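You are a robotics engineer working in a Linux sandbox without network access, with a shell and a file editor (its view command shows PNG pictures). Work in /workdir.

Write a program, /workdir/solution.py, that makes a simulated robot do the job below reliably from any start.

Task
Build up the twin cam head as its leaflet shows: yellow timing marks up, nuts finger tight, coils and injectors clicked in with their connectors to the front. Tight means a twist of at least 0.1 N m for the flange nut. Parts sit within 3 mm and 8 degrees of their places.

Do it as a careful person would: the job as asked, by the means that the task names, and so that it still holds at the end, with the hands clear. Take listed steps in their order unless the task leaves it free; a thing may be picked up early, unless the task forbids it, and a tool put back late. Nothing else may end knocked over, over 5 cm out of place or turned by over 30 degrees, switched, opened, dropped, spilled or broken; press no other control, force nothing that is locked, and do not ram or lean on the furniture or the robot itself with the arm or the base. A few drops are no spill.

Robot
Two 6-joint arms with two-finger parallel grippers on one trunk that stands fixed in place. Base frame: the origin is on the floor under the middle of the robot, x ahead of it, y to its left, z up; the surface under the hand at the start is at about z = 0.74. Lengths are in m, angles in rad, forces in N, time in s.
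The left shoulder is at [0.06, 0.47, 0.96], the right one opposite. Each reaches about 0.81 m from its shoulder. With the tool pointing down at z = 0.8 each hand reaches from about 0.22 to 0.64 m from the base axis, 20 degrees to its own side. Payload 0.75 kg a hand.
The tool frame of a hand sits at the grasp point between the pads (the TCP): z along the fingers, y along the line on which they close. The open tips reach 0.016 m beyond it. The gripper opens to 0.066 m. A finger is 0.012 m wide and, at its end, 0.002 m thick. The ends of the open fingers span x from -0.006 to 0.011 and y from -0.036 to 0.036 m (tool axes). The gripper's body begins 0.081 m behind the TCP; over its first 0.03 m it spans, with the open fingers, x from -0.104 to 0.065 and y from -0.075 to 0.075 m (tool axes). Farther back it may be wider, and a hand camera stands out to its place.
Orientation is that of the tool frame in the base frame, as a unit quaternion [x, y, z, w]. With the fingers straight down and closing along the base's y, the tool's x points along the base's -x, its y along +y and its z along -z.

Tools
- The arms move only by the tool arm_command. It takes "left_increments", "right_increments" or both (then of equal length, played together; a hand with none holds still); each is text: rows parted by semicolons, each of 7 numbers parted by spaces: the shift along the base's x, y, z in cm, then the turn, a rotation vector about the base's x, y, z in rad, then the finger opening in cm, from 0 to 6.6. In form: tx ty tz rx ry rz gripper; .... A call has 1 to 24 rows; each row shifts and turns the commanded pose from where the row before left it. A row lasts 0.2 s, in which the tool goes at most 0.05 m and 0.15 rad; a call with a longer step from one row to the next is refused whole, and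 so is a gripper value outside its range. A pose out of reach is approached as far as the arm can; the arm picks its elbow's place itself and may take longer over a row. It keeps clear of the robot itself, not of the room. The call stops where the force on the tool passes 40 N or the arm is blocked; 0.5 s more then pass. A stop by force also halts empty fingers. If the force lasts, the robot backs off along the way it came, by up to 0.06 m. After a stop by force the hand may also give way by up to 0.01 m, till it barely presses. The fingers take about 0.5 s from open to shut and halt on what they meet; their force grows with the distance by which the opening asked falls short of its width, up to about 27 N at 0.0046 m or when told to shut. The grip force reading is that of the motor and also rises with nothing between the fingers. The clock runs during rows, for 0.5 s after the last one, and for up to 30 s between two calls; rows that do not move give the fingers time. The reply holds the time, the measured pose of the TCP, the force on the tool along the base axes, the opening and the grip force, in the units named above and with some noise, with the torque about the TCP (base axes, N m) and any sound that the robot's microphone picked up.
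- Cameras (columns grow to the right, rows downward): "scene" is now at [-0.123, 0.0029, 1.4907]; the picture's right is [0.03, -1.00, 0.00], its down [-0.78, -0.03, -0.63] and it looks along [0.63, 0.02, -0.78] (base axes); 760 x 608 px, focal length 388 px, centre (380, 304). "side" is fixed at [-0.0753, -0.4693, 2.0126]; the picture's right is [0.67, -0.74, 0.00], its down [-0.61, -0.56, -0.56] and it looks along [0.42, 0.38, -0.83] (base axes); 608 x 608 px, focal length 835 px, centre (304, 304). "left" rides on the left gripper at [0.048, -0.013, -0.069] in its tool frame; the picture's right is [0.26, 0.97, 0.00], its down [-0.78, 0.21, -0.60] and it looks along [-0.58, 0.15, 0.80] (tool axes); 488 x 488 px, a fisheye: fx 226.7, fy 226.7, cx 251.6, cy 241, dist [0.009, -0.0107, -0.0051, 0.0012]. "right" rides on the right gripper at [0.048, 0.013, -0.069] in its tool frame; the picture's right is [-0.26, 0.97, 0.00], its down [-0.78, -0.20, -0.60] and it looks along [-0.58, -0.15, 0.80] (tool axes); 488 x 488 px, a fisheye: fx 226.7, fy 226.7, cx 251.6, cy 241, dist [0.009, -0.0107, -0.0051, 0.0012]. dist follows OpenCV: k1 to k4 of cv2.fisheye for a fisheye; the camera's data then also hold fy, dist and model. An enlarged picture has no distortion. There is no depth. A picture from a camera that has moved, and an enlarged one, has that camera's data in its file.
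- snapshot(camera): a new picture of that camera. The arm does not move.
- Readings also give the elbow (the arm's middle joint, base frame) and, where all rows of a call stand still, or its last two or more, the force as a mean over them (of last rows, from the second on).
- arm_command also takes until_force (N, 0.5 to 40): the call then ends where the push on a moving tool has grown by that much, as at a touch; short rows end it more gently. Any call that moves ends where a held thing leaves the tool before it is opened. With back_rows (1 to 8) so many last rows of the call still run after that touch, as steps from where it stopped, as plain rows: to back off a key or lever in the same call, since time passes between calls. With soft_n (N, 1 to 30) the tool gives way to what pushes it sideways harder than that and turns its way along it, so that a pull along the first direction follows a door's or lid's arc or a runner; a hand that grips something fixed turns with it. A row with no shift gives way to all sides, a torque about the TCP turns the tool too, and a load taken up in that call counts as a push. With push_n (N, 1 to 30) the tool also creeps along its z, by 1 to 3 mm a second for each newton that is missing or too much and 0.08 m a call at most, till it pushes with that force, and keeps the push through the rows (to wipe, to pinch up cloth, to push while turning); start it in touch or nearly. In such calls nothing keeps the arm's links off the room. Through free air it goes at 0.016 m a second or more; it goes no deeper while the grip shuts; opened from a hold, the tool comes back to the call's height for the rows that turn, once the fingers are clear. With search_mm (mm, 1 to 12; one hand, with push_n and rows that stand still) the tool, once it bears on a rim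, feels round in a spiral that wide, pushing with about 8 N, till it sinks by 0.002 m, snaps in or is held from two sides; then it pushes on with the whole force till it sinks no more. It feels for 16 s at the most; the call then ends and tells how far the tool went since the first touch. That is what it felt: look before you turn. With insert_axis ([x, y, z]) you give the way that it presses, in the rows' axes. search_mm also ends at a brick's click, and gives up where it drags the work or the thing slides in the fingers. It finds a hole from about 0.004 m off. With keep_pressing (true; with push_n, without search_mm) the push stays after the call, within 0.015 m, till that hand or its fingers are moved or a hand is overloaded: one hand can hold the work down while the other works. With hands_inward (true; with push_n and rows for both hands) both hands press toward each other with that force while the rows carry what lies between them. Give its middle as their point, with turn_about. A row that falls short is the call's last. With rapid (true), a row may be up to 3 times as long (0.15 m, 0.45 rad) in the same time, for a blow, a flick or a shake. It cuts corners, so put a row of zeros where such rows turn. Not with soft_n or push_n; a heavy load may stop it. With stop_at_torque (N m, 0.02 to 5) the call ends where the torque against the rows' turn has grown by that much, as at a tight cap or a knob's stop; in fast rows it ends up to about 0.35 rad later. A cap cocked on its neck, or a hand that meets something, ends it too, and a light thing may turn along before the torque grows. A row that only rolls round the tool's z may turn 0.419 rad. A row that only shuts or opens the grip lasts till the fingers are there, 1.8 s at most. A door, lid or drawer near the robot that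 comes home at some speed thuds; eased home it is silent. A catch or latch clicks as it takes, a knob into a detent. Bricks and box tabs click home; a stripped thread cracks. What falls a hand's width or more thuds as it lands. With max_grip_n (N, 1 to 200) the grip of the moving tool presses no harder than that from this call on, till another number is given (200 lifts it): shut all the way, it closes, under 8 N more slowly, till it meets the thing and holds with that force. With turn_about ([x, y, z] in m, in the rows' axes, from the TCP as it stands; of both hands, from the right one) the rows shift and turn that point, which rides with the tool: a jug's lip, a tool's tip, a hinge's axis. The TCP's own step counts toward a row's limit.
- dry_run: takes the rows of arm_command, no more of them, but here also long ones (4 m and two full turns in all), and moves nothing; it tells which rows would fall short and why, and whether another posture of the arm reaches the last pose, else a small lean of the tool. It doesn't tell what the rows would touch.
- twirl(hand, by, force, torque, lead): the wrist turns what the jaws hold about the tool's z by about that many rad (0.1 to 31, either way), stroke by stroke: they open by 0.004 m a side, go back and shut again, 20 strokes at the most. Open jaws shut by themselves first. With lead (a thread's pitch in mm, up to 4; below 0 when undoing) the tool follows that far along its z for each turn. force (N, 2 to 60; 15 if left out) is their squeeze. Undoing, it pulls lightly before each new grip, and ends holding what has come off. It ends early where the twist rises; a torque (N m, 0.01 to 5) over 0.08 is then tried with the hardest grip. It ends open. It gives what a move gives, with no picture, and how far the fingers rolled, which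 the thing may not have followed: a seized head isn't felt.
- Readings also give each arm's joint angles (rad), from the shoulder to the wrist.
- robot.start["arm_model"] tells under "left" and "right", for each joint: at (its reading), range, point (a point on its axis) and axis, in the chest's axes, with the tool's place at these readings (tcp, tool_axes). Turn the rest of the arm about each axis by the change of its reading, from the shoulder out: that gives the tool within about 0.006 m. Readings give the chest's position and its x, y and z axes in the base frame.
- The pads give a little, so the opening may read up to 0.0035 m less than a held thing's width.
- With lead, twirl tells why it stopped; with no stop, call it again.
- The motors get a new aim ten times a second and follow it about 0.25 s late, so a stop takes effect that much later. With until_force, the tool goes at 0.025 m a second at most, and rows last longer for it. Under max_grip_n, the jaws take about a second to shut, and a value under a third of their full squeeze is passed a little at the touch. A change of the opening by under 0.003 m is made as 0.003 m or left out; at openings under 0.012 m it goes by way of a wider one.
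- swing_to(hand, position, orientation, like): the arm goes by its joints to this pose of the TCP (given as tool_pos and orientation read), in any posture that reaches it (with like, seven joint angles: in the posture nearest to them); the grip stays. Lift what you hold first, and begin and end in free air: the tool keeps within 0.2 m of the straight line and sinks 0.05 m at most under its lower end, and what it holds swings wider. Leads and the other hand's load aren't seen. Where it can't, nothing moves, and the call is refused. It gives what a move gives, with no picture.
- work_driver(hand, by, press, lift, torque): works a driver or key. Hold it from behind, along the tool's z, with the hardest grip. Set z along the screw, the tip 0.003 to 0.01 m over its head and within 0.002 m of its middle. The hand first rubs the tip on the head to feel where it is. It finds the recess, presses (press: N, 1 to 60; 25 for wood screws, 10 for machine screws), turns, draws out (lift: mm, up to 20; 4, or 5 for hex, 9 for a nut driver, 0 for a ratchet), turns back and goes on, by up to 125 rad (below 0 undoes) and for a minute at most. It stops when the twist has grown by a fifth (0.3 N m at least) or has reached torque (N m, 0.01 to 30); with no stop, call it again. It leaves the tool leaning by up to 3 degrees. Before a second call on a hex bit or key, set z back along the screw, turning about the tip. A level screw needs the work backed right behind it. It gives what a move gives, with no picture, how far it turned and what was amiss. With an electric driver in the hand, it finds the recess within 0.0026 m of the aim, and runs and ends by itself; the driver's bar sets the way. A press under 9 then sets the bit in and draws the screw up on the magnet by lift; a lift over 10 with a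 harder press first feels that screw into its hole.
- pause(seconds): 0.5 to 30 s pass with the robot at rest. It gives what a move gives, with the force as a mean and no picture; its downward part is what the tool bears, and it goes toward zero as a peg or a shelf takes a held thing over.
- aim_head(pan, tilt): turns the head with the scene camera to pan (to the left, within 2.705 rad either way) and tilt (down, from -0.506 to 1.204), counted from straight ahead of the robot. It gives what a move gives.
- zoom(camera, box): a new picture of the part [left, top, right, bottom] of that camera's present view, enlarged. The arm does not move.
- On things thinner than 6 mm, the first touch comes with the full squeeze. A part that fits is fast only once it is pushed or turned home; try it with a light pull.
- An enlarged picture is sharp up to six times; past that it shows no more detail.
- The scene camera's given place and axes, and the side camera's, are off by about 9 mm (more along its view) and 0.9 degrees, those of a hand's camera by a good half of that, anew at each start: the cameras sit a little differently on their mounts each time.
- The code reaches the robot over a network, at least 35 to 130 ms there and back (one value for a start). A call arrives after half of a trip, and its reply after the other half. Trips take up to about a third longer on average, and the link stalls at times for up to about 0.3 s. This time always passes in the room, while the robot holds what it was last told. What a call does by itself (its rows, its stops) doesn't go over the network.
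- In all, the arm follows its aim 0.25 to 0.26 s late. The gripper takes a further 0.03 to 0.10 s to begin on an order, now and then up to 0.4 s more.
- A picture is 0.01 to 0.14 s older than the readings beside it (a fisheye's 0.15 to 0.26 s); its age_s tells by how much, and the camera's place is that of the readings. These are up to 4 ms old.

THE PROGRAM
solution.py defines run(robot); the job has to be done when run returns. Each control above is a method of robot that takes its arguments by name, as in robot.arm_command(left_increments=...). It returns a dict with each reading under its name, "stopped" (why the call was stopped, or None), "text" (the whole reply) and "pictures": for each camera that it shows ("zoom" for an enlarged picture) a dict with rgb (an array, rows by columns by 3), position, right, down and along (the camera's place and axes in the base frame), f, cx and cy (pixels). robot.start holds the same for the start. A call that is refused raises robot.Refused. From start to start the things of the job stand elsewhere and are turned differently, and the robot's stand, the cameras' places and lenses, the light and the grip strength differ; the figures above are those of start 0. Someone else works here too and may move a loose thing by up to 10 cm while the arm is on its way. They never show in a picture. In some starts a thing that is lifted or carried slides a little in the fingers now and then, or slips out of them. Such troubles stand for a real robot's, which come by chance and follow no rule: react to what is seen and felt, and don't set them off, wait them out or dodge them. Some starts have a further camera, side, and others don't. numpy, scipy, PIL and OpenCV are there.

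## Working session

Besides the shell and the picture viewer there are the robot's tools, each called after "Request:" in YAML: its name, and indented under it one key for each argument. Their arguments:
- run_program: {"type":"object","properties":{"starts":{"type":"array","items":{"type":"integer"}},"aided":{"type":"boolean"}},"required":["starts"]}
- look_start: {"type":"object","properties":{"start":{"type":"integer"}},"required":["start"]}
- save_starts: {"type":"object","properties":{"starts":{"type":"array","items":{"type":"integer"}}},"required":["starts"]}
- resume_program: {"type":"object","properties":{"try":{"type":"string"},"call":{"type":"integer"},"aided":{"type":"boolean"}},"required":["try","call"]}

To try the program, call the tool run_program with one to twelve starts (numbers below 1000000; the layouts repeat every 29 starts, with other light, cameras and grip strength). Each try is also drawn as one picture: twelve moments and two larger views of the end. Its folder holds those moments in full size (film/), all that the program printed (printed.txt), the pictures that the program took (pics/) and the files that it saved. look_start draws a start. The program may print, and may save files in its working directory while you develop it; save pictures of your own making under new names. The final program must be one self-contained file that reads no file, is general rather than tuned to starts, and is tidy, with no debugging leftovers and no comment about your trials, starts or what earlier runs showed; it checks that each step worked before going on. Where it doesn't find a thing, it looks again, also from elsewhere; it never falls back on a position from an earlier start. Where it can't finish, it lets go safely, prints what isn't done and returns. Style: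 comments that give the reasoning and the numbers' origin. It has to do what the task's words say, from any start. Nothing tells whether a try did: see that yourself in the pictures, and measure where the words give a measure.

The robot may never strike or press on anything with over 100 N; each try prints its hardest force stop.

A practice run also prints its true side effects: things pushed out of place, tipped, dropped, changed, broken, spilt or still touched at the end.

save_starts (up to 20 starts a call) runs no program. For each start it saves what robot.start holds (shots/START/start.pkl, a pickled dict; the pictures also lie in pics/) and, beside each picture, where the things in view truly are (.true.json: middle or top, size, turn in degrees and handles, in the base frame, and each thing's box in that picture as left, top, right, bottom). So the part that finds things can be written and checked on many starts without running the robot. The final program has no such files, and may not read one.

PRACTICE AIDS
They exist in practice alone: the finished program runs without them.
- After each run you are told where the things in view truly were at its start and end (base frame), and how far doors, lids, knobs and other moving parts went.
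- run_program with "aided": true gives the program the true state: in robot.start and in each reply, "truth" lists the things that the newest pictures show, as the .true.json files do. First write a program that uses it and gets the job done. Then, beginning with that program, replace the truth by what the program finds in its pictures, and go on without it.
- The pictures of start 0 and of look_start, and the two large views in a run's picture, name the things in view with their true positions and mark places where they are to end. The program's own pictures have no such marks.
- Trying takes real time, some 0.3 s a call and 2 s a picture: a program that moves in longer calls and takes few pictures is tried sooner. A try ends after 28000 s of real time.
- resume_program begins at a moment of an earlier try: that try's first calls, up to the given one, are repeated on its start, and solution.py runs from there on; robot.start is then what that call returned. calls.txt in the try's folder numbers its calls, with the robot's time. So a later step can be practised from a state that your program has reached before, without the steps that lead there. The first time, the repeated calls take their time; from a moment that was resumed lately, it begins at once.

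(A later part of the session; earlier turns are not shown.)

```bash
cd /workdir && cat src/g_survey.py src/g_plan.py src/f_look.py
```

```text
# ---------------------------------------------------------------- finding things on the bench

class Plan:
    """A view redrawn from straight above, on level planes at any height, as a field of edge directions."""

    def __init__(self, view, middle, reach, step):
        self.view, self.middle, self.step = view, np.array([*middle[:2], 0.0]), step
        self.size = cv2.getOptimalDFTSize(int(2 * reach / step))
        line = (np.arange(self.size) - self.size // 2) * step
        self.points = self.middle + np.dstack([*np.meshgrid(line, line), np.zeros((self.size, self.size))])
        pixel = np.linalg.norm(self.middle + BENCH * Z - view.camera.world[:3, 3]) / view.f
        self.image = cv2.GaussianBlur(view.smooth, (0, 0), max(0.3, 0.35 * step / pixel))
        self.spectra = {}

    def spectrum(self, level):
        if level not in self.spectra:
            pixels = self.view.project(self.points + level * Z)
            field = edge_field(sample(self.image, pixels), 0.9) * self.view.contains(pixels)[..., None]
            self.spectra[level] = fft2(field[..., 0] + 1j * field[..., 1])
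        return self.spectra[level]

    def scores(self, bodies):
        """How well the bodies, which stand at the plan's middle, show at each of its points.  An edge
        is drawn into the nearest of a few levels, so that perspective holds all over the plan."""
        eye, layer = self.view.camera.world[:3, 3], 6 * self.step
        edges = [Edges(self.view, body, bodies) for body in bodies]
        points, directions = (np.vstack(part) for part in zip(*[edge_points(e.body, self.view, e.rows) for e in edges]))
        levels = BENCH + layer * np.round((points[:, 2:] - BENCH) / layer)
        flat, ahead = (eye + (p - eye) * (levels - eye[2]) / (p[:, 2:] - eye[2]) for p in (points, points + directions))
        across = (ahead - flat) @ (-1j, 1, 0)
        weights = np.concatenate([e.rows[:, 6] for e in edges]) * across ** 2 / np.maximum(np.abs(across), 1e-6)
        cells = np.round((flat - self.middle)[:, 1::-1] / self.step).astype(int) % self.size
        total = 0
        for level in np.unique(levels):
            stencil, chosen = np.zeros((self.size, self.size), np.complex64), levels[:, 0] == level
            np.add.at(stencil, tuple(cells[chosen].T), weights[chosen])
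            total = total + self.spectrum(level) * np.conj(fft2(stencil))
        return ifft2(total).real / np.abs(weights).sum()

    def candidates(self, bodies, rests, count):
        """The likeliest poses of the first body, which the others ride on, with their scores.
        `rests` are the ways that it may stand, as poses on the bench under the origin."""
        scores = []
        for rest in rests:
            bodies[0].T = shift(*self.middle) @ rest
            scores.append(self.scores(bodies))
        best, which = np.max(scores, 0), np.argmax(scores, 0)
        peaks = np.argwhere(best == cv2.dilate(best, np.ones((7, 7), np.uint8)))
        peaks = sorted(map(tuple, peaks), key=lambda cell: -best[cell])[:count]
        return [(best[cell], shift(*self.points[cell]) @ rests[which[cell]]) for cell in peaks]


def standing(step, period=360, rest=shift(z=BENCH)):
    """A pose on the bench, turned in steps of so many degrees; those that face the robot come first."""
    return [turn(angle * DEG * Z) @ rest for angle in sorted(np.arange(-period / 2, period / 2, step), key=abs)]


def level_doubts(T, across, round, up=0.01, tilt=0.0):
    """The doubts, in its own axes, of a thing at T that mainly slides and turns on the bench."""
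    axes, tilt = block_diag(T[:3, :3], T[:3, :3]), max(tilt, 0.002 * up)
    return axes.T @ as_covariance([across, across, up, tilt, tilt, round]) @ axes


def proposals(plans, bodies, rests, others, count, area=None):
    """The likeliest poses of the first body, which the others ride on.  One that would lie in a low fixture
    is drawn along the line of sight till it lies on it.  Places inside or behind the other things, out of
    the hands' reach or outside the area (a point and a distance) are passed over."""
    first, eye, found = bodies[0], plans[0].view.camera.world[:3, 3], []
    fixtures = [b for b in others if not hasattr(b, "widths")] if area else []
    for _, first.T in sorted((c for plan in plans for c in plan.candidates(bodies, rests, 40)), key=lambda c: -c[0]):
        for _ in range(15):
            points = skin(first)
            middle, clear = points.mean(0), clearance(points, fixtures, 0, bench=False) > -1.5
            if clear:
                break
            first.T = shift(*(eye - middle) * 2 / (eye - middle)[2]) @ first.T
        if (clear and middle[0] < FARTHEST and (not area or np.linalg.norm((middle - area[0])[:2]) < area[1])
                and all(np.linalg.norm(middle - p) > 6 for p, _ in found) and not hidden(middle[None], eye, others)[0]):
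            found.append((middle, first.T))
            if len(found) == count:
                break
    return [T for _, T in found]


Trial = namedtuple("Trial", "quality evidence T askew")


def try_pose(views, bodies, T, others, up=0.01, tilt=0.0):
    """Fit the first body to the views, from that pose on.  The evidence also grows with the edges' length,
    and so tells the side with more to see from the plain one."""
    bodies[0].T = T
    fit = Fit(views, bodies, {bodies[0]: level_doubts(T, 3, 0.1, up, tilt)}, others, (4, 2.5, 1.5, 1, 1))
    return Trial(fit.quality(), fit.quality() * fit.votes()[0], bodies[0].T, tilt > 0)


def locate(plans, bodies, rests, others, count=5, up=0.01, area=None):
    """Put the first body, which the others ride on, where the plans' views show them best, and tell how well."""
    views = [plan.view for plan in plans]
    trials = [try_pose(views, bodies, T, others, up) for T in proposals(plans, bodies, rests, others, count, area)]
    best = max(trials, key=lambda trial: trial.quality, default=Trial(0, 0, bodies[0].T, False))
    bodies[0].T = best.T
    return best.quality


def recognise(views, part, guesses, others):
    """The best of the poses near these guesses for a part that may have fallen.  Each of its rolls
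    gets a chance, and it is taken to lie askew only where that shows clearly better."""
    trials = []
    for guess in guesses:
        best = Trial(0, 0, guess, False)
        for _ in range(2):
            rolled = [try_pose(views, [part], best.T @ roll, others)._replace(askew=best.askew) for roll in part.rolls]
            best = max(best, *rolled, key=lambda trial: trial.evidence)
            part.T = best.T
            view = min(views, key=lambda view: np.linalg.norm(view.project(part.centre) - view.size / 2))
            cast_about(view, [part], part, level_doubts(part.T, 3, 0.06, 0.5, 0.12), others, blurs=(6, 4, 2))
            tilted = try_pose(views, [part], part.T, others, 4, 0.1)
            if tilted.quality > best.quality + 0.1 * (not best.askew):
                best = tilted
        log('   guess', part.name, '%.2f' % best.quality, best.askew, apply(best.T, part.middle), 'lean %.0f' % (lean_of(best.T) / DEG))
        trials.append(best)
        if best.quality > 0.8:
            break
    return max(trials, key=lambda trial: trial.quality - 0.07 * trial.askew)


class Scene:
    """The head's camera.  Its given place is some mm and a degree off, till the kit has put that right."""

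    DOUBTS = [9, 9, 12] + [0.9 * DEG] * 3

    def __init__(self, robot, pan, tilt):
        self.robot = robot
        robot.aim_head(pan=pan, tilt=tilt)
        picture = robot.snapshot(camera="scene")["pictures"]["scene"]
        self.given = camera_pose(picture)
        self.camera = Body("scene camera", self.given)
        self.wide = View(picture, self.camera)

    def view(self, middle, reach):
        """An enlarged picture that reaches so far to either side of that point."""
        middle = np.array(middle, float)
        ends = self.wide.project(middle + np.outer((-reach, reach), Y))
        return zoom(self.robot, "scene", self.wide, self.wide.project(middle), np.clip(np.ptp(ends[:, 0]), 110, 600))

    def tiles(self):
        """Three pictures of all the bench that the hands reach, with the points that they are centred on."""
        return [(self.view((520, y, BENCH + 30), 300), (520, y)) for y in (380, 0, -380)]

    def level(self, views, fixtures, bodies):
        """Correct the camera, and the fixtures with it, so that these stand flat on the bench."""
        for fixture in fixtures:
            flat = pose((*fixture.T[:2, 3], BENCH), rot(yaw_of(fixture.T) * Z))
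            if len(fixtures) == 1:
                self.camera.T = flat @ inv(fixture.T) @ self.camera.T
            fixture.T = flat
        free = {self.camera: self.DOUBTS} | dict.fromkeys(fixtures, [30, 30, 0, 0, 0, 0.1])
        return Fit(views, bodies, free, doubts=(7, 5, 3, 2, 1.5, 1, 1), ties={self.camera: self.given}).quality()


# ---------------------------------------------------------------- room for the hand

BENCH = 740.0
FARTHEST = 740.0    # the hands reach nothing on the bench beyond this x


def box_points(xs, ys, zs, step=15):
    lines = [np.linspace(a, b, int(abs(b - a) / step) + 2) for a, b in (xs, ys, zs)]
    points = np.array(list(itertools.product(*lines)))
    return points[np.any((points == points.min(0)) | (points == points.max(0)), 1)]


def hand_points(arm, opening):
    """Points on the hand's skin: the fingers, their rail, the fisheye and the bracket opposite."""
    points = []
    for side, back in itertools.product((-1, 1), (0, 4, 8, 13, 19, 26, 34, 43, 52, 65, 80)):
        front, rear = 5.2 + 0.193 * back, -5.2 - 0.339 * back
        for x, y in itertools.product(np.linspace(front, rear, 4), (0.094 * back, 0.8 + 0.488 * back)):
            points.append((x, side * (opening / 2 + y), -back))
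    lens = arm.camera.T[1, 3]
    return np.vstack([points, box_points((-45, 22), (-75, 75), (-130, -96)), box_points((-110, -45), (-30, 30), (-150, -96)),
                      box_points((30, 54), (lens - 14, lens + 14), (-96, -78)), box_points((22, 60), (lens - 20, lens + 20), (-125, -96))])


def skin(body):
    """Points on a body's edges and round faces, in its parent's frame."""
    rows = body.shape.rows
    round_rows = rows[rows[:, 7] > 0]
    rings = [polygon(r[:3], r[7], 6, r[3:6]) for r in round_rows]
    return apply(body.T, np.vstack([rows[rows[:, 7] == 0, :3], *rings]))


def clearance(points, bodies, most=30.0, bench=True):
    """The least distance from these points to the bodies and the bench."""
    least = min(most, points[:, 2].min() - BENCH) if bench else most
    for body in bodies:
        local = apply(inv(body.world), points)
        low, high = local.min(0), local.max(0)
        for normals, offsets, middle, radius in body.shape.solids:
            if np.linalg.norm(middle - np.clip(middle, low, high)) < radius + least:
                least = min(least, (local @ normals.T - offsets).max(1).min())
    return least


def posture(arm, hand):
    """The joints for this pose of the hand, with the elbow up and the wrist bent down."""
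    away = hand[:3, 3] - arm.kinematics.shoulder
    waist = np.arctan2(away[1], away[0]) * arm.kinematics.axes[0][2]
    roll = wrap(np.arctan2(away[1], away[0]) - np.arctan2(-hand[0, 1], hand[1, 1])) * arm.kinematics.axes[0][2]
    return arm.joints_for(hand, np.array([waist, 0.4, 1.4, 0, 0.9, roll]))


def ease(arm, hand):
    """How comfortably the arm reaches a pose: 1 well, 0 barely, less not at all.  A stretched elbow
    and a straight wrist both blow up the scatter of the commands, and the robot keeps the wrist
    (215 mm behind the fingertips) out of the 170 mm in front of its trunk."""
    q = posture(arm, hand)
    if q is None:
        return -1.0
    return min((q[2] - 0.35) / 0.45, (q[4] - 0.15) / 0.35, (2.3 - abs(q[3])) / 0.5, (2.85 - abs(q[5])) / 0.4,
               (arm.kinematics.high[1] - 0.05 - q[1]) / 0.1, (apply(hand, -215 * Z)[0] - 175) / 30, 1.0)


def within_reach(arm, hand):
    """This pose, tipped about the fingertips as little as makes it easy to reach."""
    away = hand[:3, 3] - arm.kinematics.shoulder
    axis = unit(np.cross(away, Z))
    poses = [moved(hand, np.r_[0, 0, 0, axis * angle * DEG]) for angle in (0, 3, -3, 6, -6, 10, -10, 15, -15, 21, -21, 28, -28)]
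    return next((T for T in poses if ease(arm, T) > 0.2), hand)


def travel(arm, goal, obstacles, **options):
    """Up, across and down to the goal, no higher than clears the obstacles."""
    points = hand_points(arm, max(arm.width, arm.opening))
    if arm.held:
        points = np.vstack([points, skin(arm.held)])
    obstacles = [b for b in obstacles if b is not arm.held]
    start = arm.hand.T
    for height in np.arange(min(start[2, 3], goal[2, 3]), 1100, 15):
        a, b = (within_reach(arm, shift(z=height - T[2, 3]) @ T) if T[2, 3] < height else T for T in (start, goal))
        way = difference(b, a)
        n = int(np.linalg.norm(way[:3]) / 15 + np.linalg.norm(way[3:]) / 0.1) + 2
        if all(clearance(apply(moved(a, way * s), points), obstacles) > 12 for s in np.linspace(0, 1, n)):
            break
    stops = [T for T in (a, b) if T is not start and T is not goal]
    return arm.go(*stops, goal, **options)


def find_camera_mount(arm):
    """Find the hand's camera from how it sees its own fingers at three openings."""
    shots = []
    for opening in (66, 40, 20):
        arm.grip(opening)
        picture = arm.robot.zoom(camera=arm.side, box=[130, 130, 370, 370])["pictures"]["zoom"]
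        shots.append((View(picture, arm.camera), [Body("finger", f.T, f.shape, arm.hand) for f in arm.fingers]))
    # The given place of the camera lies some 5 mm too near the fingertips, and up to 10 mm off that.
    steps = [shift(*s) for s in itertools.product(np.arange(-12, 12.1, 1.5), np.arange(-12, 12.1, 1.5), range(-8, 19, 2))]
    motions = arm.hand.T @ np.array(steps) @ inv(arm.hand.T)
    best = steps[np.argmax(sum(sweep(view, fingers, motions, 4) for view, fingers in shots))]
    arm.camera.T = inv(best) @ arm.camera.T
    fit = Fit(dict(shots), None, {arm.camera: [3, 3, 3] + [0.5 * DEG] * 3}, doubts=(10, 8, 6, 4, 3, 2, 1.5, 1, 1))
    return fit


def sight(arm, marks, view):
    """Find the hand from its camera's view of things whose places are known."""
    believed, doubt = arm.hand.T, arm.calibration.doubt(arm.q)
    obstacles = arm.fingers + [arm.held] * bool(arm.held)
    if Fit([view], marks, {}, obstacles, (1,)).votes()[1] < 60:     # too little of them is in view
        return None
    spread = np.sqrt(np.trace(doubt[:3, :3]))
    for widen in (1, 2, 4):
        arm.hand.T = believed
        if spread * widen > 1.8:
            cast_about(view, marks, arm.hand, doubt * widen ** 2, obstacles, tries=3000 + widen)
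        fit = Fit([view], marks, {arm.hand: doubt * (3 * widen) ** 2}, obstacles, (5, 4, 3, 2, 1.5, 1, 1), {arm.hand: believed})
        if fit.quality() > 0.55:
            return fit
    arm.hand.T = believed
    return None


def likeliest(view, part, doubts, obstacles):
    """Fit a part to a hand's picture.  Where it shows poorly, other guesses get their chance: a wider
    search, other turns of a hexagon, other distances of a held part.  Returns the winning guess and its doubts."""
    guesses = [(part.T, doubts), (part.T, 3 * doubts)]
    if doubts[5] > 0.2:
        guesses[1:] = [(part.T @ turn(angle * DEG * Z), doubts) for angle in (-20, 20)]
    if part.parent and doubts[0] > 0.5:
        ray = unit(apply(part.T, part.middle) - view.camera.T[:3, 3])
        guesses += [(shift(*ray * far) @ part.T, doubts) for far in (-3, 3, -6, 6)]
    best = (-1.0,)
    for k, (T, spread) in enumerate(guesses):
        part.T = T
        cast_about(view, [part], part, spread, obstacles, blurs=(6, 4, 2), tries=1200)
        quality = Fit([view], [part], {part: spread}, obstacles, (4, 3, 2, 1.5, 1), {part: T}).quality()
        log('   guess', k, '%.2f' % quality)
        best = max(best, (quality - 0.06 * (k > 0), part.T, T, spread), key=lambda b: b[0])
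        if quality > 0.7:
            break
    part.T = best[1]
    return best[2:]
```

```bash
cd /workdir && cat src/a_geom.py src/b_vision.py
```

```text
import itertools
from collections import namedtuple

import cv2
import numpy as np
from scipy.fft import fft2, ifft2
from scipy.linalg import block_diag
from scipy.spatial.transform import Rotation

# Lengths are in mm and angles in rad throughout; the robot's metres and centimetres
# appear only where it is called.  A pose is a 4 x 4 matrix.
DEG = np.pi / 180
X, Y, Z = np.eye(3)


def unit(v):
    v = np.asarray(v, float)
    return v / np.maximum(np.linalg.norm(v, axis=-1, keepdims=True), 1e-12)


def rot(vector):
    return Rotation.from_rotvec(np.array(vector, float)).as_matrix()


def rotvec(matrix):
    return Rotation.from_matrix(matrix).as_rotvec()


def pose(position=(0, 0, 0), matrix=np.eye(3)):
    T = np.eye(4)
    T[:3, :3], T[:3, 3] = matrix, position
    return T


def shift(x=0.0, y=0.0, z=0.0):
    return pose((x, y, z))


def turn(vector):
    return pose(matrix=rot(vector))


def inv(T):
    return pose(-T[:3, :3].T @ T[:3, 3], T[:3, :3].T)


def apply(T, points):
    return np.asarray(points, float) @ T[:3, :3].T + T[:3, 3]


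def from_six(v):
    return pose(v[:3], rot(v[3:]))


def to_six(T):
    return np.r_[T[:3, 3], rotvec(T[:3, :3])]


def yaw_of(T):
    return np.arctan2(T[1, 0], T[0, 0])


def wrap(angle, period=2 * np.pi):
    return (angle + period / 2) % period - period / 2


def lean_of(T):
    """Angle between a pose's z and the vertical."""
    return np.arccos(np.clip(T[2, 2], -1, 1))


def squared(matrix):
    """The rotation nearest to a matrix of rounded numbers."""
    u, _, vt = np.linalg.svd(matrix)
    return u @ vt


def difference(A, B):
    """The shift and the turn, in the room's axes, that take pose B to pose A."""
    return np.r_[A[:3, 3] - B[:3, 3], rotvec(A[:3, :3] @ B[:3, :3].T)]


def moved(T, by):
    return pose(T[:3, 3] + by[:3], rot(by[3:]) @ T[:3, :3])


def about(point, angle):
    """The turn about the vertical through a point."""
    return shift(*point) @ turn(angle * Z) @ shift(*-np.array(point))


# ---------------------------------------------------------------- shapes and their fit to pictures

class Shape:
    """What a camera sees of a rigid thing: points on its sharp edges, points on the axes of
    its round faces (whose outline depends on the view) and convex solids that hide edges."""

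    def __init__(self, spacing=3.0):
        self.spacing = spacing
        self.rows = []      # point, direction, length that it stands for, radius of a round face
        self.solids = []    # per solid: outward normals and offsets, middle, radius
        self.corners = []   # of all the solids

    def line(self, a, b, radius=0.0):
        a, b = np.array(a, float), np.array(b, float)
        length = np.linalg.norm(b - a)
        n = max(2, int(round(length / self.spacing)))
        for s in (np.arange(n) + 0.5) / n:
            for r in ((radius, -radius) if radius else (0.0,)):
                self.rows.append(np.r_[a + s * (b - a), unit(b - a), length / n, r])

    def outline(self, corners, closed=True):
        corners = list(corners)
        for a, b in zip(corners, corners[1:] + corners[:closed]):
            self.line(a, b)

    def circle(self, middle, radius, axis=Z, arc=(0, 2 * np.pi)):
        u, v = plane_axes(axis)
        span = arc[1] - arc[0]
        n = max(int(span * 2.5), int(round(span * radius / self.spacing)), 2)
        for a in arc[0] + span * (np.arange(n) + 0.5) / n:
            self.rows.append(np.r_[middle + radius * (np.cos(a) * u + np.sin(a) * v),
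                                   np.cos(a) * v - np.sin(a) * u, span * radius / n, 0])

    def solid(self, ring_a, ring_b):
        """The convex body between two rings of corners, a little shrunk so that it doesn't
        hide its own visible edges."""
        a, b = np.array(ring_a, float), np.array(ring_b, float)
        corners = np.vstack([a, b])
        middle = corners.mean(0)
        self.corners.extend(corners)
        normals = unit(np.vstack([np.cross(np.roll(a, -1, 0) - a, b - a),
                                  np.cross(a[1] - a[0], a[2] - a[0]), np.cross(b[1] - b[0], b[2] - b[0])]))
        normals *= np.sign(np.sum(normals * (np.vstack([a, a[0], b[0]]) - middle), 1))[:, None]
        self.solids.append((normals, (corners @ normals.T).max(0) - 0.3, middle,
                            np.linalg.norm(corners - middle, axis=1).max()))

    def prism(self, ring, along, edges=True):
        ring = np.array(ring, float)
        self.solid(ring, ring + along)
        if edges:
            self.outline(ring)
            self.outline(ring + along)
            for p in ring:
                self.line(p, p + along)

    def box(self, xs, ys, zs, edges=True):
        self.prism(rectangle(xs, ys, zs[0]), Z * (zs[1] - zs[0]), edges)

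    def slab(self, xs, ys, zs, corner):
        """A box whose upright edges are rounded: only the rim of its top is sharp."""
        for side in (0, 1):
            self.line((xs[side], ys[0] + corner, zs[1]), (xs[side], ys[1] - corner, zs[1]))
            self.line((xs[0] + corner, ys[side], zs[1]), (xs[1] - corner, ys[side], zs[1]))
        self.box(xs, ys, zs, edges=False)

    def rod(self, a, b, radius, rims=(True, True), sides=True):
        a, b = np.array(a, float), np.array(b, float)
        axis = unit(b - a)
        self.prism(polygon(a, radius, 10, axis), b - a, edges=False)
        if sides:
            self.line(a, b, radius)
        for end, wanted in zip((a, b), rims):
            if wanted:
                self.circle(end, radius, axis)

    def done(self):
        self.rows = np.array(self.rows).reshape(-1, 8)
        return self


def plane_axes(axis):
    u = unit(np.cross(Y if abs(axis[1]) < 0.9 else Z, axis))
    return u, np.cross(axis, u)


def polygon(middle, radius, sides, axis=Z, start=0.0):
    u, v = plane_axes(axis)
    angles = start + 2 * np.pi * np.arange(sides)[:, None] / sides
    return middle + radius * (np.cos(angles) * u + np.sin(angles) * v)


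def rectangle(xs, ys, z):
    return np.array([(xs[0], ys[0], z), (xs[1], ys[0], z), (xs[1], ys[1], z), (xs[0], ys[1], z)], float)


class Body:
    """A rigid thing, a hand or a camera, placed in its parent (or in the room)."""

    def __init__(self, name, T, shape=None, parent=None):
        self.name, self.T, self.shape, self.parent = name, T, shape, parent

    @property
    def world(self):
        return self.T if self.parent is None else self.parent.world @ self.T

    def rides_on(self, other):
        return self is other or (self.parent is not None and self.parent.rides_on(other))

    def attach(self, parent):
        world = self.world
        self.parent, self.T = parent, world if parent is None else inv(parent.world) @ world


class View:
    """One picture, with the body of the camera that took it (x right, y down, z ahead)."""

    def __init__(self, picture, camera):
        self.camera = camera
        self.rgb = np.asarray(picture["rgb"])
        self.smooth = cv2.GaussianBlur(self.rgb.astype(np.float32), (0, 0), 0.7)
        self.f, self.centre = picture["f"], np.array([picture["cx"], picture["cy"]], float)
        self.dist = np.array(picture["dist"]) if picture.get("model") == "fisheye" else None
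        self.size = np.array(self.rgb.shape[1::-1])

    def bent(self, angle):
        return angle * (1 + sum(k * angle ** (2 * i + 2) for i, k in enumerate(self.dist)))

    def project(self, points):
        p = apply(inv(self.camera.world), points)
        if self.dist is None:
            flat = p[..., :2] / np.maximum(p[..., 2:], 1e-3)
        else:
            off = np.maximum(np.linalg.norm(p[..., :2], axis=-1, keepdims=True), 1e-9)
            flat = p[..., :2] / off * self.bent(np.minimum(np.arctan2(off, p[..., 2:]), 1.5))
        return self.centre + self.f * flat - 0.5    # the given centre counts from the picture's corner

    def rays(self, pixels):
        flat = (np.asarray(pixels, float) + 0.5 - self.centre) / self.f
        ahead = np.ones(flat.shape[:-1] + (1,))
        if self.dist is not None:
            angle = seen = np.linalg.norm(flat, axis=-1, keepdims=True)
            for _ in range(6):
                angle = angle + seen - self.bent(angle)
            flat, ahead = unit(flat) * np.sin(angle), np.cos(angle)
        return unit(np.concatenate([flat, ahead], -1)) @ self.camera.world[:3, :3].T

    def on_level(self, pixels, z):
        """Where these pixels' rays meet the level plane at that height."""
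        eye, rays = self.camera.world[:3, 3], self.rays(pixels)
        return eye + rays * (z - eye[2]) / np.minimum(rays[..., 2:], -1e-3)

    def contains(self, pixels, margin=3):
        inside = np.all((pixels > margin) & (pixels < self.size - 1 - margin), -1)
        if self.dist is not None:       # the fisheye's picture is round
            inside &= np.linalg.norm(pixels - self.centre, axis=-1) < 0.49 * self.size[0] - margin
        return inside

    def colours(self, pixels):
        return sample(self.smooth, pixels)


def edge_field(image, blur):
    """Each pixel's edge direction as (cos, sin) of twice its angle, so that clutter sums to zero."""
    gx, gy = (cv2.Sobel(image, cv2.CV_32F, *order) / 8 for order in ((1, 0), (0, 1)))
    field = np.dstack([np.mean(gx * gx - gy * gy, 2), np.mean(2 * gx * gy, 2)])
    return cv2.GaussianBlur(field / (np.mean(gx * gx + gy * gy, 2, keepdims=True) + 30), (0, 0), blur)


def sample(image, pixels):
    flat = np.asarray(pixels, np.float32).reshape(-1, 2)
    padded = np.resize(flat, (len(flat) // 512 + 1, 512, 2))      # remap wants short sides
    found = cv2.remap(image, padded, None, cv2.INTER_LINEAR, borderMode=cv2.BORDER_REPLICATE)
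    return found.reshape(padded.shape[0] * 512, -1)[:len(flat)].reshape(np.shape(pixels)[:-1] + (-1,))


def hidden(points, eye, bodies):
    """Which of these points some solid hides from the eye."""
    result = np.zeros(len(points), bool)
    for body in bodies:
        back = inv(body.world)
        start, local = apply(back, eye), apply(back, points)
        way = local - start
        towards = unit(way)
        for normals, offsets, middle, radius in body.shape.solids:
            miss = np.sum((middle - start) ** 2) - (towards @ (middle - start)) ** 2
            near = np.flatnonzero((miss < radius ** 2) & ~result)
            if len(near):
                rate = way[near] @ normals.T
                cross = (offsets - normals @ start) / np.where(np.abs(rate) < 1e-9, 1e-9, rate)
                enter = np.maximum(np.where(rate < 0, cross, 0).max(1), 0)
                leave = np.minimum(np.where(rate < 0, 1, cross).min(1), 1)
                result[near] = enter < leave
    return result


def edge_points(body, view, rows):
    """The edge points of these rows of a shape, and their directions, in the room."""
    T = body.world
    points, directions = apply(T, rows[:, :3]), rows[:, 3:6] @ T[:3, :3].T
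    if rows[:, 7].any():        # a round face's outline lies where the line of sight grazes it
        to_eye = view.camera.world[:3, 3] - points
        to_eye -= directions * np.sum(to_eye * directions, 1, keepdims=True)
        radius = rows[:, 7:8]
        sine = np.clip(radius / np.maximum(np.linalg.norm(to_eye, axis=1, keepdims=True), 1e-6), -1, 1)
        points = points + radius * (sine * unit(to_eye) + np.sqrt(1 - sine ** 2) * np.cross(directions, unit(to_eye)))
    return points, directions


class Edges:
    """The edges of one body that one view should show, and where the picture has them."""

    def __init__(self, view, body, obstacles):
        self.view, self.body = view, body
        points, _ = edge_points(body, view, body.shape.rows)
        self.index = np.flatnonzero(view.contains(view.project(points)))
        self.index = self.index[~hidden(points[self.index], view.camera.world[:3, 3], obstacles)]
        self.rows = body.shape.rows[self.index]

    def place(self):
        self.points, directions = edge_points(self.body, self.view, self.rows)
        self.pixels = self.view.project(self.points)
        step = (self.view.project(self.points + 0.1 * directions) - self.pixels) / 0.1
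        self.along = unit(step)
        self.across = self.along[:, ::-1] * (1, -1)
        # Points less than 5 px apart tell the same, so they share one vote.
        self.share = np.minimum(np.linalg.norm(step, axis=1) * self.rows[:, 6] / 5, 1)

    def contrast(self, reach):
        """The change of colour across each edge, at whole pixels out to the reach."""
        steps = np.arange(-reach - 1, reach + 2)[None, :, None, None]
        sides = np.array([-1.5, 0, 1.5])[None, None, :, None]
        spots = self.pixels[:, None, None] + steps * self.across[:, None, None] + sides * self.along[:, None, None]
        profile = self.view.colours(spots).mean(2)
        return np.linalg.norm(profile[:, 2:] - profile[:, :-2], axis=2) / np.sqrt(3)

    def match(self, doubt):
        """Pair each point with the picture's clearest edge within about `doubt` pixels."""
        self.place()
        reach = int(2 * doubt) + 2
        c = self.contrast(reach)
        left, mid, right = c[:, :-2], c[:, 1:-1], c[:, 2:]
        offsets = np.arange(1 - reach, reach) + 0.5 * (left - right) / np.minimum(left - 2 * mid + right, -1e-6)
        strength = np.where((mid >= left) & (mid > right), np.clip((mid - 4) / 20, 0, 1), 0)   # grain reaches 4
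        merit = strength * np.exp(-0.5 * np.minimum((offsets / doubt) ** 2, 50))
        best = (np.arange(len(c)), merit.argmax(1))
        self.offset = np.where(strength[best] > 0, offsets[best], 0)
        self.strength = strength[best]
        self.target = self.pixels + self.offset[:, None] * self.across

    def votes(self, within=1.0):
        """How much of the expected edge length was found in place, and how much was expected."""
        return np.sum(self.share * (self.strength > 0.15) * (np.abs(self.offset) < within)), np.sum(self.share)


def as_covariance(doubts):
    doubts = np.array(doubts, float)
    return doubts if doubts.ndim == 2 else np.diag(np.maximum(doubts, 1e-5) ** 2)


class Fit:
    """Moves the free bodies till the edges of the seen bodies lie on those in the pictures.

    `free` maps a body to its six doubts (shifts along and turns about its own axes) or to their
    covariance, which also tie it to where it was believed to be.  `doubts` is the narrowing
    search in pixels.  With `seen` None, `views` maps each view to the bodies that it shows."""

    def __init__(self, views, seen, free, obstacles=(), doubts=(6, 4, 2.5, 1.5, 1, 1), ties=None):
        self.free = {body: np.linalg.inv(as_covariance(d)) for body, d in free.items()}
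        self.ties = {body: body.T.copy() for body in free} | (ties or {})
        shown = views if seen is None else dict.fromkeys(views, seen)
        for i, doubt in enumerate(doubts):
            if i in (0, len(doubts) // 2):
                self.edges = [Edges(view, body, dict.fromkeys([*bodies, *obstacles]))
                              for view, bodies in shown.items() for body in bodies]
                self.edges = [e for e in self.edges if len(e.rows)]
            for e in self.edges:
                e.match(doubt)
            for _ in range(2 if free else 0):
                self.step(doubt)
        for e in self.edges:
            e.match(1.0)

    def step(self, doubt):
        bodies = list(self.free)
        normal = block_diag(*self.free.values())
        pull = normal @ np.concatenate([to_six(inv(b.T) @ self.ties[b]) for b in bodies])
        for e in self.edges:
            points, _ = edge_points(e.body, e.view, e.rows)
            pixels = e.view.project(points)
            slope = np.stack([np.sum((e.view.project(points + 0.05 * axis) - pixels) * e.across, 1) / 0.05
                              for axis in np.eye(3)], 1)
            miss = np.sum((e.target - pixels) * e.across, 1)
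            # An edge's points err together, hence a whole pixel of noise for each.
            weight = e.share * e.strength / (1 + (miss / (0.6 * doubt)) ** 2) / max(1.0, 0.5 * doubt) ** 2
            J = np.zeros((len(points), 6 * len(bodies)))
            for k, b in enumerate(bodies):
                sign = int(e.body.rides_on(b)) - int(e.view.camera.rides_on(b))
                if sign:
                    T = b.world
                    J[:, 6 * k:6 * k + 3] = sign * slope @ T[:3, :3]
                    J[:, 6 * k + 3:6 * k + 6] = sign * np.cross(points - T[:3, 3], slope) @ T[:3, :3]
            normal += J.T @ (J * weight[:, None])
            pull += J.T @ (weight * miss)
        covariance = np.linalg.inv(normal)
        change = covariance @ pull
        self.covariance = {b: covariance[6 * k:6 * k + 6, 6 * k:6 * k + 6] for k, b in enumerate(bodies)}
        for k, b in enumerate(bodies):
            b.T = b.T @ from_six(change[6 * k:6 * k + 6])

    def votes(self, bodies=None, view=None):
        chosen = [e.votes() for e in self.edges
                  if (bodies is None or e.body in bodies) and view in (None, e.view)]
        return np.sum(chosen, 0) if chosen else np.zeros(2)

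    def quality(self, bodies=None, view=None):
        """The share of the expected edges that the pictures show in place."""
        found, expected = self.votes(bodies, view)
        return found / (expected + 3)


def sweep(view, bodies, motions, blur, obstacles=()):
    """How well the picture shows the bodies after each of these small motions in the room."""
    edges = [e for e in (Edges(view, b, list(dict.fromkeys([*bodies, *obstacles]))) for b in bodies) if len(e.rows)]
    if not edges:
        return np.zeros(len(motions))
    for e in edges:
        e.place()
    points, across, share = (np.concatenate([getattr(e, name) for e in edges]) for name in ("points", "across", "share"))
    # 300 points spread evenly along the edges are plenty for a coarse score.
    chosen = np.searchsorted(np.cumsum(share), (np.arange(300) + 0.5) / 300 * share.sum())
    points, (nx, ny) = points[chosen], across[chosen].T
    wanted = np.stack([nx * nx - ny * ny, 2 * nx * ny], 1)
    field, scores = edge_field(view.smooth, blur), []
    for part in np.array_split(np.array(motions), len(motions) // 500 + 1):
        moved = points @ part[:, :3, :3].transpose(0, 2, 1) + part[:, None, :3, 3]
        scores.append(np.sum(sample(field, view.project(moved)) * wanted, 2).mean(1))
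    return np.concatenate(scores)


def cast_about(view, bodies, mover, doubts, obstacles=(), blurs=(5, 3, 2), tries=2000):
    """Put a body or a camera's carrier in the best of many poses within its doubts.  Each round
    searches more narrowly round the winner of the last."""
    root = np.linalg.cholesky(as_covariance(doubts))
    random = np.random.default_rng(tries)
    for k, blur in enumerate(blurs):
        steps = random.normal(size=(tries >> k, 6)) @ root.T * 0.4 ** k
        steps[0] = 0
        changes = np.tile(np.eye(4), (len(steps), 1, 1))
        changes[:, :3, :3], changes[:, :3, 3] = rot(steps[:, 3:]), steps[:, :3]
        motions = mover.world @ changes @ inv(mover.world)
        if view.camera.rides_on(mover):
            motions = np.linalg.inv(motions)
        mover.T = mover.T @ changes[np.argmax(sweep(view, bodies, motions, blur, obstacles))]
```

```bash
cd /workdir && cat lg2.sh; cat exp/drops.py; cat logwrap.py; ./lg2.sh 052_start1 860 70 | cut -c1-220
```

```text
#!/bin/bash
# lg2.sh RUN FROMCALL LINES : recovery log
sed -n "/call $2\$/,\$p" runs/$1/log.txt | grep -v "guess [0-9]\|lower\|   down\|poised\|go miss" | sed 's/np.float64//g; s/np.True_/T/g; s/np.False_/F/g; s/array//g; s/  */ /g' | cut -c1-${4:-175} | head -$3
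RND=np.random.default_rng(); _pick=Cell.pick; DROPS={'tappet':3,'camshaft':3,'bridge':2,'nut':3,'injector':2,'coil':2}
def _p(self,arm,part,grasp):
    _pick(self,arm,part,grasp)
    n=getattr(part,'drops',0)
    if DROPS[part.name]>0 and n<(2 if part.name=='camshaft' else 1) and RND.random()<0.6+0.4*(part.socket is not None):
        DROPS[part.name]-=1; part.drops=n+1
        T=shift(z=RND.uniform(0,12))@arm.hand.T
        if part.name in('tappet','nut') and RND.random()<0.8:
            for a in RND.permutation([60,-60,50,-50,40]):
                U=shift(z=8)@T@turn(a*DEG*Y)
                if self.merit(arm,U,30,self.others(),0)>0.1: T=U; break
        arm.go(T,pace=10,free=False); log('DROP',part.name,'call',self.robot.n); checkpoint(self,'drop%d'%self.robot.n)
        arm.grip(arm.width+RND.uniform(4,9)); arm.grip(0)
        log('did not drop')
Cell.pick=_p
def _rd(self,nut,*a): pass
Job.run_down=_rd
def experiment(robot):
    c=Job(robot); c.survey(); c.calibrate(); checkpoint(c,'cal'); whole(c)


# ---- development only
import pickle, time, traceback
np.set_printoptions(precision=2, suppress=True, linewidth=200)
LOG=[]
class Logged:
    def __init__(s,robot): s._r=robot; s.start=robot.start; s.Refused=robot.Refused; s.n=0; s.add('start',{},robot.start)
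    def add(s,name,kw,r):
        d={k:v for k,v in r.items() if k not in('pictures',)}; d['call']=name; d['kw']=kw; d['n']=s.n
        d['pictures']={k:{a:b for a,b in p.items() if a!='rgb'} for k,p in r.get('pictures',{}).items()}
        LOG.append(d)
    def __getattr__(s,name):
        f=getattr(s._r,name)
        def call(**kw):
            r=f(**kw); s.n+=1; s.add(name,kw,r); return r
        return call
def log(*a,**k):
    with open('log.txt','a') as f: print(*a,file=f,**k)
def note(**kw): LOG[-1].setdefault('notes',{}).update(kw)
def run(robot):
    try: experiment(Logged(robot))
    except Exception: print(traceback.format_exc())
    finally: pickle.dump(LOG,open('log.pkl','wb'))
class _P(pickle.Pickler):
    def persistent_id(s,o):
        if isinstance(o,Logged): return 'robot'
        if isinstance(o,type) and globals().get(o.__name__) is o and o.__module__==__name__: return 'class '+o.__name__
    def reducer_override(s,o):
        if type(o).__module__==__name__ and not isinstance(o,(type,Logged)) and hasattr(o,'__dict__') and not callable(o): return (object.__new__,(type(o),),o.__dict__)
        return NotImplemented
def checkpoint(cell,name):
    with open('ck_%s.pkl'%name,'wb') as f: _P(f).dump((cell,cell.robot.n))
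    log('== checkpoint',name,'call',cell.robot.n)

def restore(robot,path):
    class U(pickle.Unpickler):
        def persistent_load(s,p): return robot if p=='robot' else globals()[p[6:]]
    cell,robot.n=U(open(path,'rb')).load(); return cell
```

```bash
cd /workdir && grep -n "=====\|DROP\|TROUBLE\|FAILED\|FOUND\|not found" runs/052_start1/log.txt | sed 's/np.float64//g; s/np.True_/T/g; s/np.False_/F/g; s/array//g; s/  */ /g' | cut -c1-200 | tail -32; echo; grep -n "=====\|DROP\|TROUBLE\|FAILED\|FOUND\|not found\|STOPPED" runs/052_start7/log.txt | sed 's/np.float64//g; s/np.True_/T/g; s/np.False_/F/g; s/array//g; s/  */ /g' | cut -c1-200 | head -50
```

```text
575:TROUBLE the bridge slipped out of the fingers ('v134', ([ 431., -154., 749.]), [(([ 433., -153., 749.]), 0, -36.0), (([ 553., -137., 749.]), 0, 5.0)])
576:===== fit_bridge -95 attempt 1 t 1164.7 call 639
578: [v135] FOUND bridge 0.93 False [ 436.74 -155.45 748.79] z [-0. 0. 1.] ('v136', ([ 433., -153., 749.]), [(([ 433., -153., 749.]), 0, -36.0), (([ 553., -137., 749.]), 0, 5.0)])
617:===== fit_bridge 95 attempt 0 t 1260.0 call 697
640:DROP bridge call 732
643:TROUBLE the bridge slipped out of the fingers ('v148', ([335., 6., 749.]), [(([336., 7., 749.]), 0, -129.0), (([595., 30., 859.]), 0, -90.0)])
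644:===== fit_bridge 95 attempt 1 t 1328.5 call 735
647: [v149] FOUND bridge 0.91 False [340.37 5.4 749. ] z [-0. -0. 1.] ('v150', ([336., 7., 749.]), [(([336., 7., 749.]), 0, -129.0), (([595., 30., 859.]), 0, -90.0)])
673:===== fit_nut (70, -95) attempt 0 t 1383.9 call 769
684:DROP nut call 782
687:TROUBLE the nut slipped out of the fingers ('v156', ([ 370., -285., 747.]), [(([ 357., -290., 746.]), 0, -68.0), (([ 541., -296., 746.]), 0, -99.0)])
688:===== fit_nut (70, -95) attempt 1 t 1411.7 call 785
695: [v157] FOUND nut 0.65 True [ 360.27 -292.2 746.21] z [-0.11 0.05 0.99] ('v158', ([ 357., -291., 746.]), [(([ 357., -290., 746.]), 0, -68.0), (([ 541., -296., 746.]), 0, -99.0)])
769:TROUBLE the nut slipped out of the fingers ('v167', ([334., 1., 746.]), [(([ 543., -244., 746.]), 0, -82.0), (([665., 30., 882.]), 0, -20.0)])
770:===== fit_nut (70, -95) attempt 2 t 1548.2 call 877
780: [v171] not found nut 0.50 False [339.02 -0.12 746.27] z [ 0. -0. 1.] ('v172', ([334., 1., 746.]), [(([ 543., -244., 746.]), 0, -82.0), (([665., 30., 882.]), 0, -20.0)])
787: [v173] FOUND nut 0.63 False [604.51 323.5 753.48] z [ 0.17 -0.97 -0.17] ('v174', ([598., 326., 753.]), [(([665., 30., 882.]), 0, -20.0), (([ 543., -244., 746.]), 0, -82.0)])
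794: [v175] FOUND nut 0.63 False [604.51 323.5 753.48] z [ 0.17 -0.97 -0.17] ('v176', ([598., 326., 753.]), [(([665., 30., 882.]), 0, -20.0), (([ 543., -244., 746.]), 0, -82.0)])
798:TROUBLE no hand can get at the nut ('v177', ([598., 326., 753.]), [(([665., 30., 882.]), 0, -20.0), (([ 543., -244., 746.]), 0, -82.0)])
799:===== fit_nut (70, -95) attempt 3 t 1569.3 call 893
807: [v179] FOUND nut 0.60 True [605.16 323.94 752.58] z [ 0.13 -0.95 -0.28] ('v180', ([599., 327., 753.]), [(([665., 30., 882.]), 0, -20.0), (([ 543., -244., 746.]), 0, -82.0)])
814: [v181] FOUND nut 0.65 False [604.75 323.92 752.58] z [ 0.13 -0.95 -0.28] ('v182', ([599., 327., 753.]), [(([665., 30., 882.]), 0, -20.0), (([ 543., -244., 746.]), 0, -82.0)])
818:TROUBLE no hand can get at the nut ('v183', ([599., 327., 753.]), [(([665., 30., 882.]), 0, -20.0), (([ 543., -244., 746.]), 0, -82.0)])
819:===== fit_nut (70, -95) attempt 4 t 1578.9 call 902
824:TROUBLE no hand can get at the nut ('v185', ([599., 327., 753.]), [(([665., 30., 882.]), 0, -20.0), (([ 543., -244., 746.]), 0, -82.0)])
825:===== fit_nut (70, -95) attempt 5 t 1578.9 call 904
830:TROUBLE no hand can get at the nut ('v187', ([599., 327., 753.]), [(([665., 30., 882.]), 0, -20.0), (([ 543., -244., 746.]), 0, -82.0)])
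831:===== fit_nut (70, -95) attempt 6 t 1578.9 call 906
836:TROUBLE no hand can get at the nut ('v189', ([599., 327., 753.]), [(([665., 30., 882.]), 0, -20.0), (([ 543., -244., 746.]), 0, -82.0)])
837:===== fit_nut (70, -95) attempt 7 t 1578.9 call 908
842:TROUBLE no hand can get at the nut ('v191', ([599., 327., 753.]), [(([665., 30., 882.]), 0, -20.0), (([ 543., -244., 746.]), 0, -82.0)])
843:FAILED 12 the nut could not be fitted

20:===== fit_tappet (45, -62) attempt 0 t 59.5 call 39
28:DROP tappet call 50
31:TROUBLE the tappet slipped out of the fingers ('v002', ([580., 325., 755.]), [(([576., 335., 759.]), 0, -91.0), (([581., 377., 755.]), 0, -90.0)])
32:===== fit_tappet (45, -62) attempt 1 t 86.4 call 53
34: [v003] FOUND tappet 0.91 True [567.69 344.67 756.04] z [-0.02 -0.01 1. ] ('v004', ([579., 336., 756.]), [(([576., 335., 759.]), 0, -91.0), (([581., 377., 755.]), 0, -90.0)])
55:===== fit_tappet (45, -26) attempt 0 t 130.9 call 81
63:DROP tappet call 91
66:TROUBLE the tappet slipped out of the fingers ('v009', ([580., 377., 755.]), [(([617., 385., 754.]), 90, 3.0), (([581., 429., 755.]), 0, -90.0)])
67:===== fit_tappet (45, -26) attempt 1 t 156.6 call 94
74: [v010] FOUND tappet 0.65 False [657.43 478.86 773.27] z [-0.54 0.84 0. ] ('v011', ([670., 469., 773.]), [(([581., 481., 755.]), 0, -90.0), (([581., 429., 755.]), 0, -90.0)])
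82:TROUBLE the fingers do not get to the tappet ('v013', ([686., 455., 760.]), [(([617., 385., 754.]), 90, 3.0), (([581., 481., 755.]), 0, -90.0)])
83:===== fit_tappet (45, -26) attempt 2 t 192.2 call 112
97: [v021] FOUND tappet 0.68 False [654.05 476.78 773.27] z [-0.54 0.84 -0. ] ('v022', ([667., 467., 773.]), [(([581., 481., 755.]), 0, -90.0), (([581., 429., 755.]), 0, -90.0)])
104:TROUBLE the tappet is not where it was ('v024', ([667., 467., 773.]), [(([581., 481., 755.]), 0, -90.0), (([581., 429., 755.]), 0, -90.0)])
105:===== fit_tappet (45, -26) attempt 3 t 215.5 call 127
115:TROUBLE the fingers missed the tappet ('v027', ([667., 461., 779.]), [(([581., 481., 755.]), 0, -90.0), (([617., 385., 754.]), 90, 3.0)])
116:===== fit_tappet (45, -26) attempt 4 t 245.4 call 140
124: [v029] FOUND tappet 0.61 False [605.73 393.32 753.27] z [ 0.06 -1. 0. ] ('v030', ([617., 384., 753.]), [(([617., 385., 754.]), 90, 3.0), (([581., 429., 755.]), 0, -90.0)])
131: [v031] FOUND tappet 0.69 False [605.68 393.3 753.27] z [ 0.05 -1. 0. ] ('v032', ([617., 384., 753.]), [(([617., 385., 754.]), 90, 3.0), (([581., 429., 755.]), 0, -90.0)])
135: STOPPED stopped in row 21 (left hand): the force on the tool passed its limit at 52 N (the readings are from after the stop); the commanded pose is now the measured one [-5.8 0.1 2.4]
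136:TROUBLE the left arm was stopped on its way ('v033', ([617., 384., 753.]), [(([617., 385., 754.]), 90, 3.0), (([581., 429., 755.]), 0, -90.0)])
137:===== fit_tappet (45, -26) attempt 5 t 268.7 call 150
142: STOPPED stopped in row 20 (left hand): the force on the tool passed its limit at 44 N (the readings are from after the stop); the commanded pose is now the measured one [11.6 -4.3 2.5]
143:TROUBLE the left arm was stopped on its way ('v035', ([617., 384., 753.]), [(([617., 385., 754.]), 90, 3.0), (([581., 429., 755.]), 0, -90.0)])
144:===== fit_tappet (45, -26) attempt 6 t 284.9 call 154
152: [v037] FOUND tappet 0.69 False [605.5 393.27 753.26] z [-0.05 1. 0. ] ('v038', ([617., 384., 753.]), [(([617., 385., 754.]), 90, 3.0), (([581., 429., 755.]), 0, -90.0)])
156: STOPPED stopped in row 24 (left hand): the force on the tool passed its limit at 40 N (the readings are from after the stop); the commanded pose is now the measured one [2.5 2.6 1.7]
157:TROUBLE the left arm was stopped on its way ('v039', ([617., 384., 753.]), [(([617., 385., 754.]), 90, 3.0), (([581., 429., 755.]), 0, -90.0)])
158:===== fit_tappet (45, -26) attempt 7 t 303.5 call 160
163: STOPPED stopped in row 24 (left hand): the force on the tool passed its limit at 42 N (the readings are from after the stop); the commanded pose is now the measured one [0.1 1.6 1.7]
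164:TROUBLE the left arm was stopped on its way ('v041', ([617., 384., 753.]), [(([617., 385., 754.]), 90, 3.0), (([581., 429., 755.]), 0, -90.0)])
165:FAILED 1 the tappet could not be fitted
167:===== fit_tappet (45, 26) attempt 0 t 320.2 call 164
187:===== fit_tappet (45, 62) attempt 0 t 364.3 call 192
195:DROP tappet call 203
198:TROUBLE the tappet slipped out of the fingers ('v046', ([580., 481., 755.]), [(([587., 489., 760.]), 71, -120.0), (([525., 481., 755.]), 0, -90.0)])
199:===== fit_tappet (45, 62) attempt 1 t 388.0 call 206
206: [v047] FOUND tappet 0.56 False [555.98 582.85 753.27] z [-0.67 0.74 -0. ] ('v048', ([570., 574., 753.]), [(([587., 489., 760.]), 71, -120.0), (([525., 481., 755.]), 0, -90.0)])
213: [v049] FOUND tappet 0.60 False [647.89 1.33 759.27] z [-0. -1. 0.] ('v050', ([655., -8., 759.]), [(([640., 63., 823.]), 0, -74.0), (([640., 151., 823.]), 0, -150.0)])
220: [v051] FOUND tappet 0.64 False [571.29 502.89 759.27] z [-0.95 0.32 0. ] ('v052', ([584., 494., 759.]), [(([587., 489., 760.]), 71, -120.0), (([525., 481., 755.]), 0, -90.0)])
227:TROUBLE the tappet is not where it was ('v054', ([590., 486., 791.]), [(([587., 489., 760.]), 71, -120.0), (([525., 481., 755.]), 0, -90.0)])
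228:===== fit_tappet (45, 62) attempt 2 t 414.0 call 223
242: [v062] FOUND tappet 0.56 False [545.37 577.05 753.27] z [-0.67 0.74 -0. ] ('v063', ([559., 569., 753.]), [(([587., 489., 760.]), 71, -120.0), (([525., 481., 755.]), 0, -90.0)])
249: [v064] FOUND tappet 0.59 False [647.9 1.34 759.27] z [-0. -1. 0.] ('v065', ([655., -8., 759.]), [(([640., 63., 823.]), 0, -74.0), (([640., 151., 823.]), 0, -150.0)])
256: [v066] FOUND tappet 0.75 True [607.31 392.09 751.96] z [ 0.01 1. -0.07] ('v067', ([619., 383., 752.]), [(([617., 385., 754.]), 90, 3.0), (([525., 377., 755.]), 0, -90.0)])
259:TROUBLE no hand can get at the tappet ('v068', ([619., 383., 752.]), [(([617., 385., 754.]), 90, 3.0), (([525., 377., 755.]), 0, -90.0)])
260:===== fit_tappet (45, 62) attempt 3 t 431.6 call 243
265: STOPPED stopped in row 22 (left hand): the force on the tool passed its limit at 51 N (the readings are from after the stop); the commanded pose is now the measured one [-6.1 1.2 4.1]
266:TROUBLE the left arm was stopped on its way ('v070', ([619., 384., 752.]), [(([617., 385., 754.]), 90, 3.0), (([525., 377., 755.]), 0, -90.0)])
267:===== fit_tappet (45, 62) attempt 4 t 452.8 call 247
```

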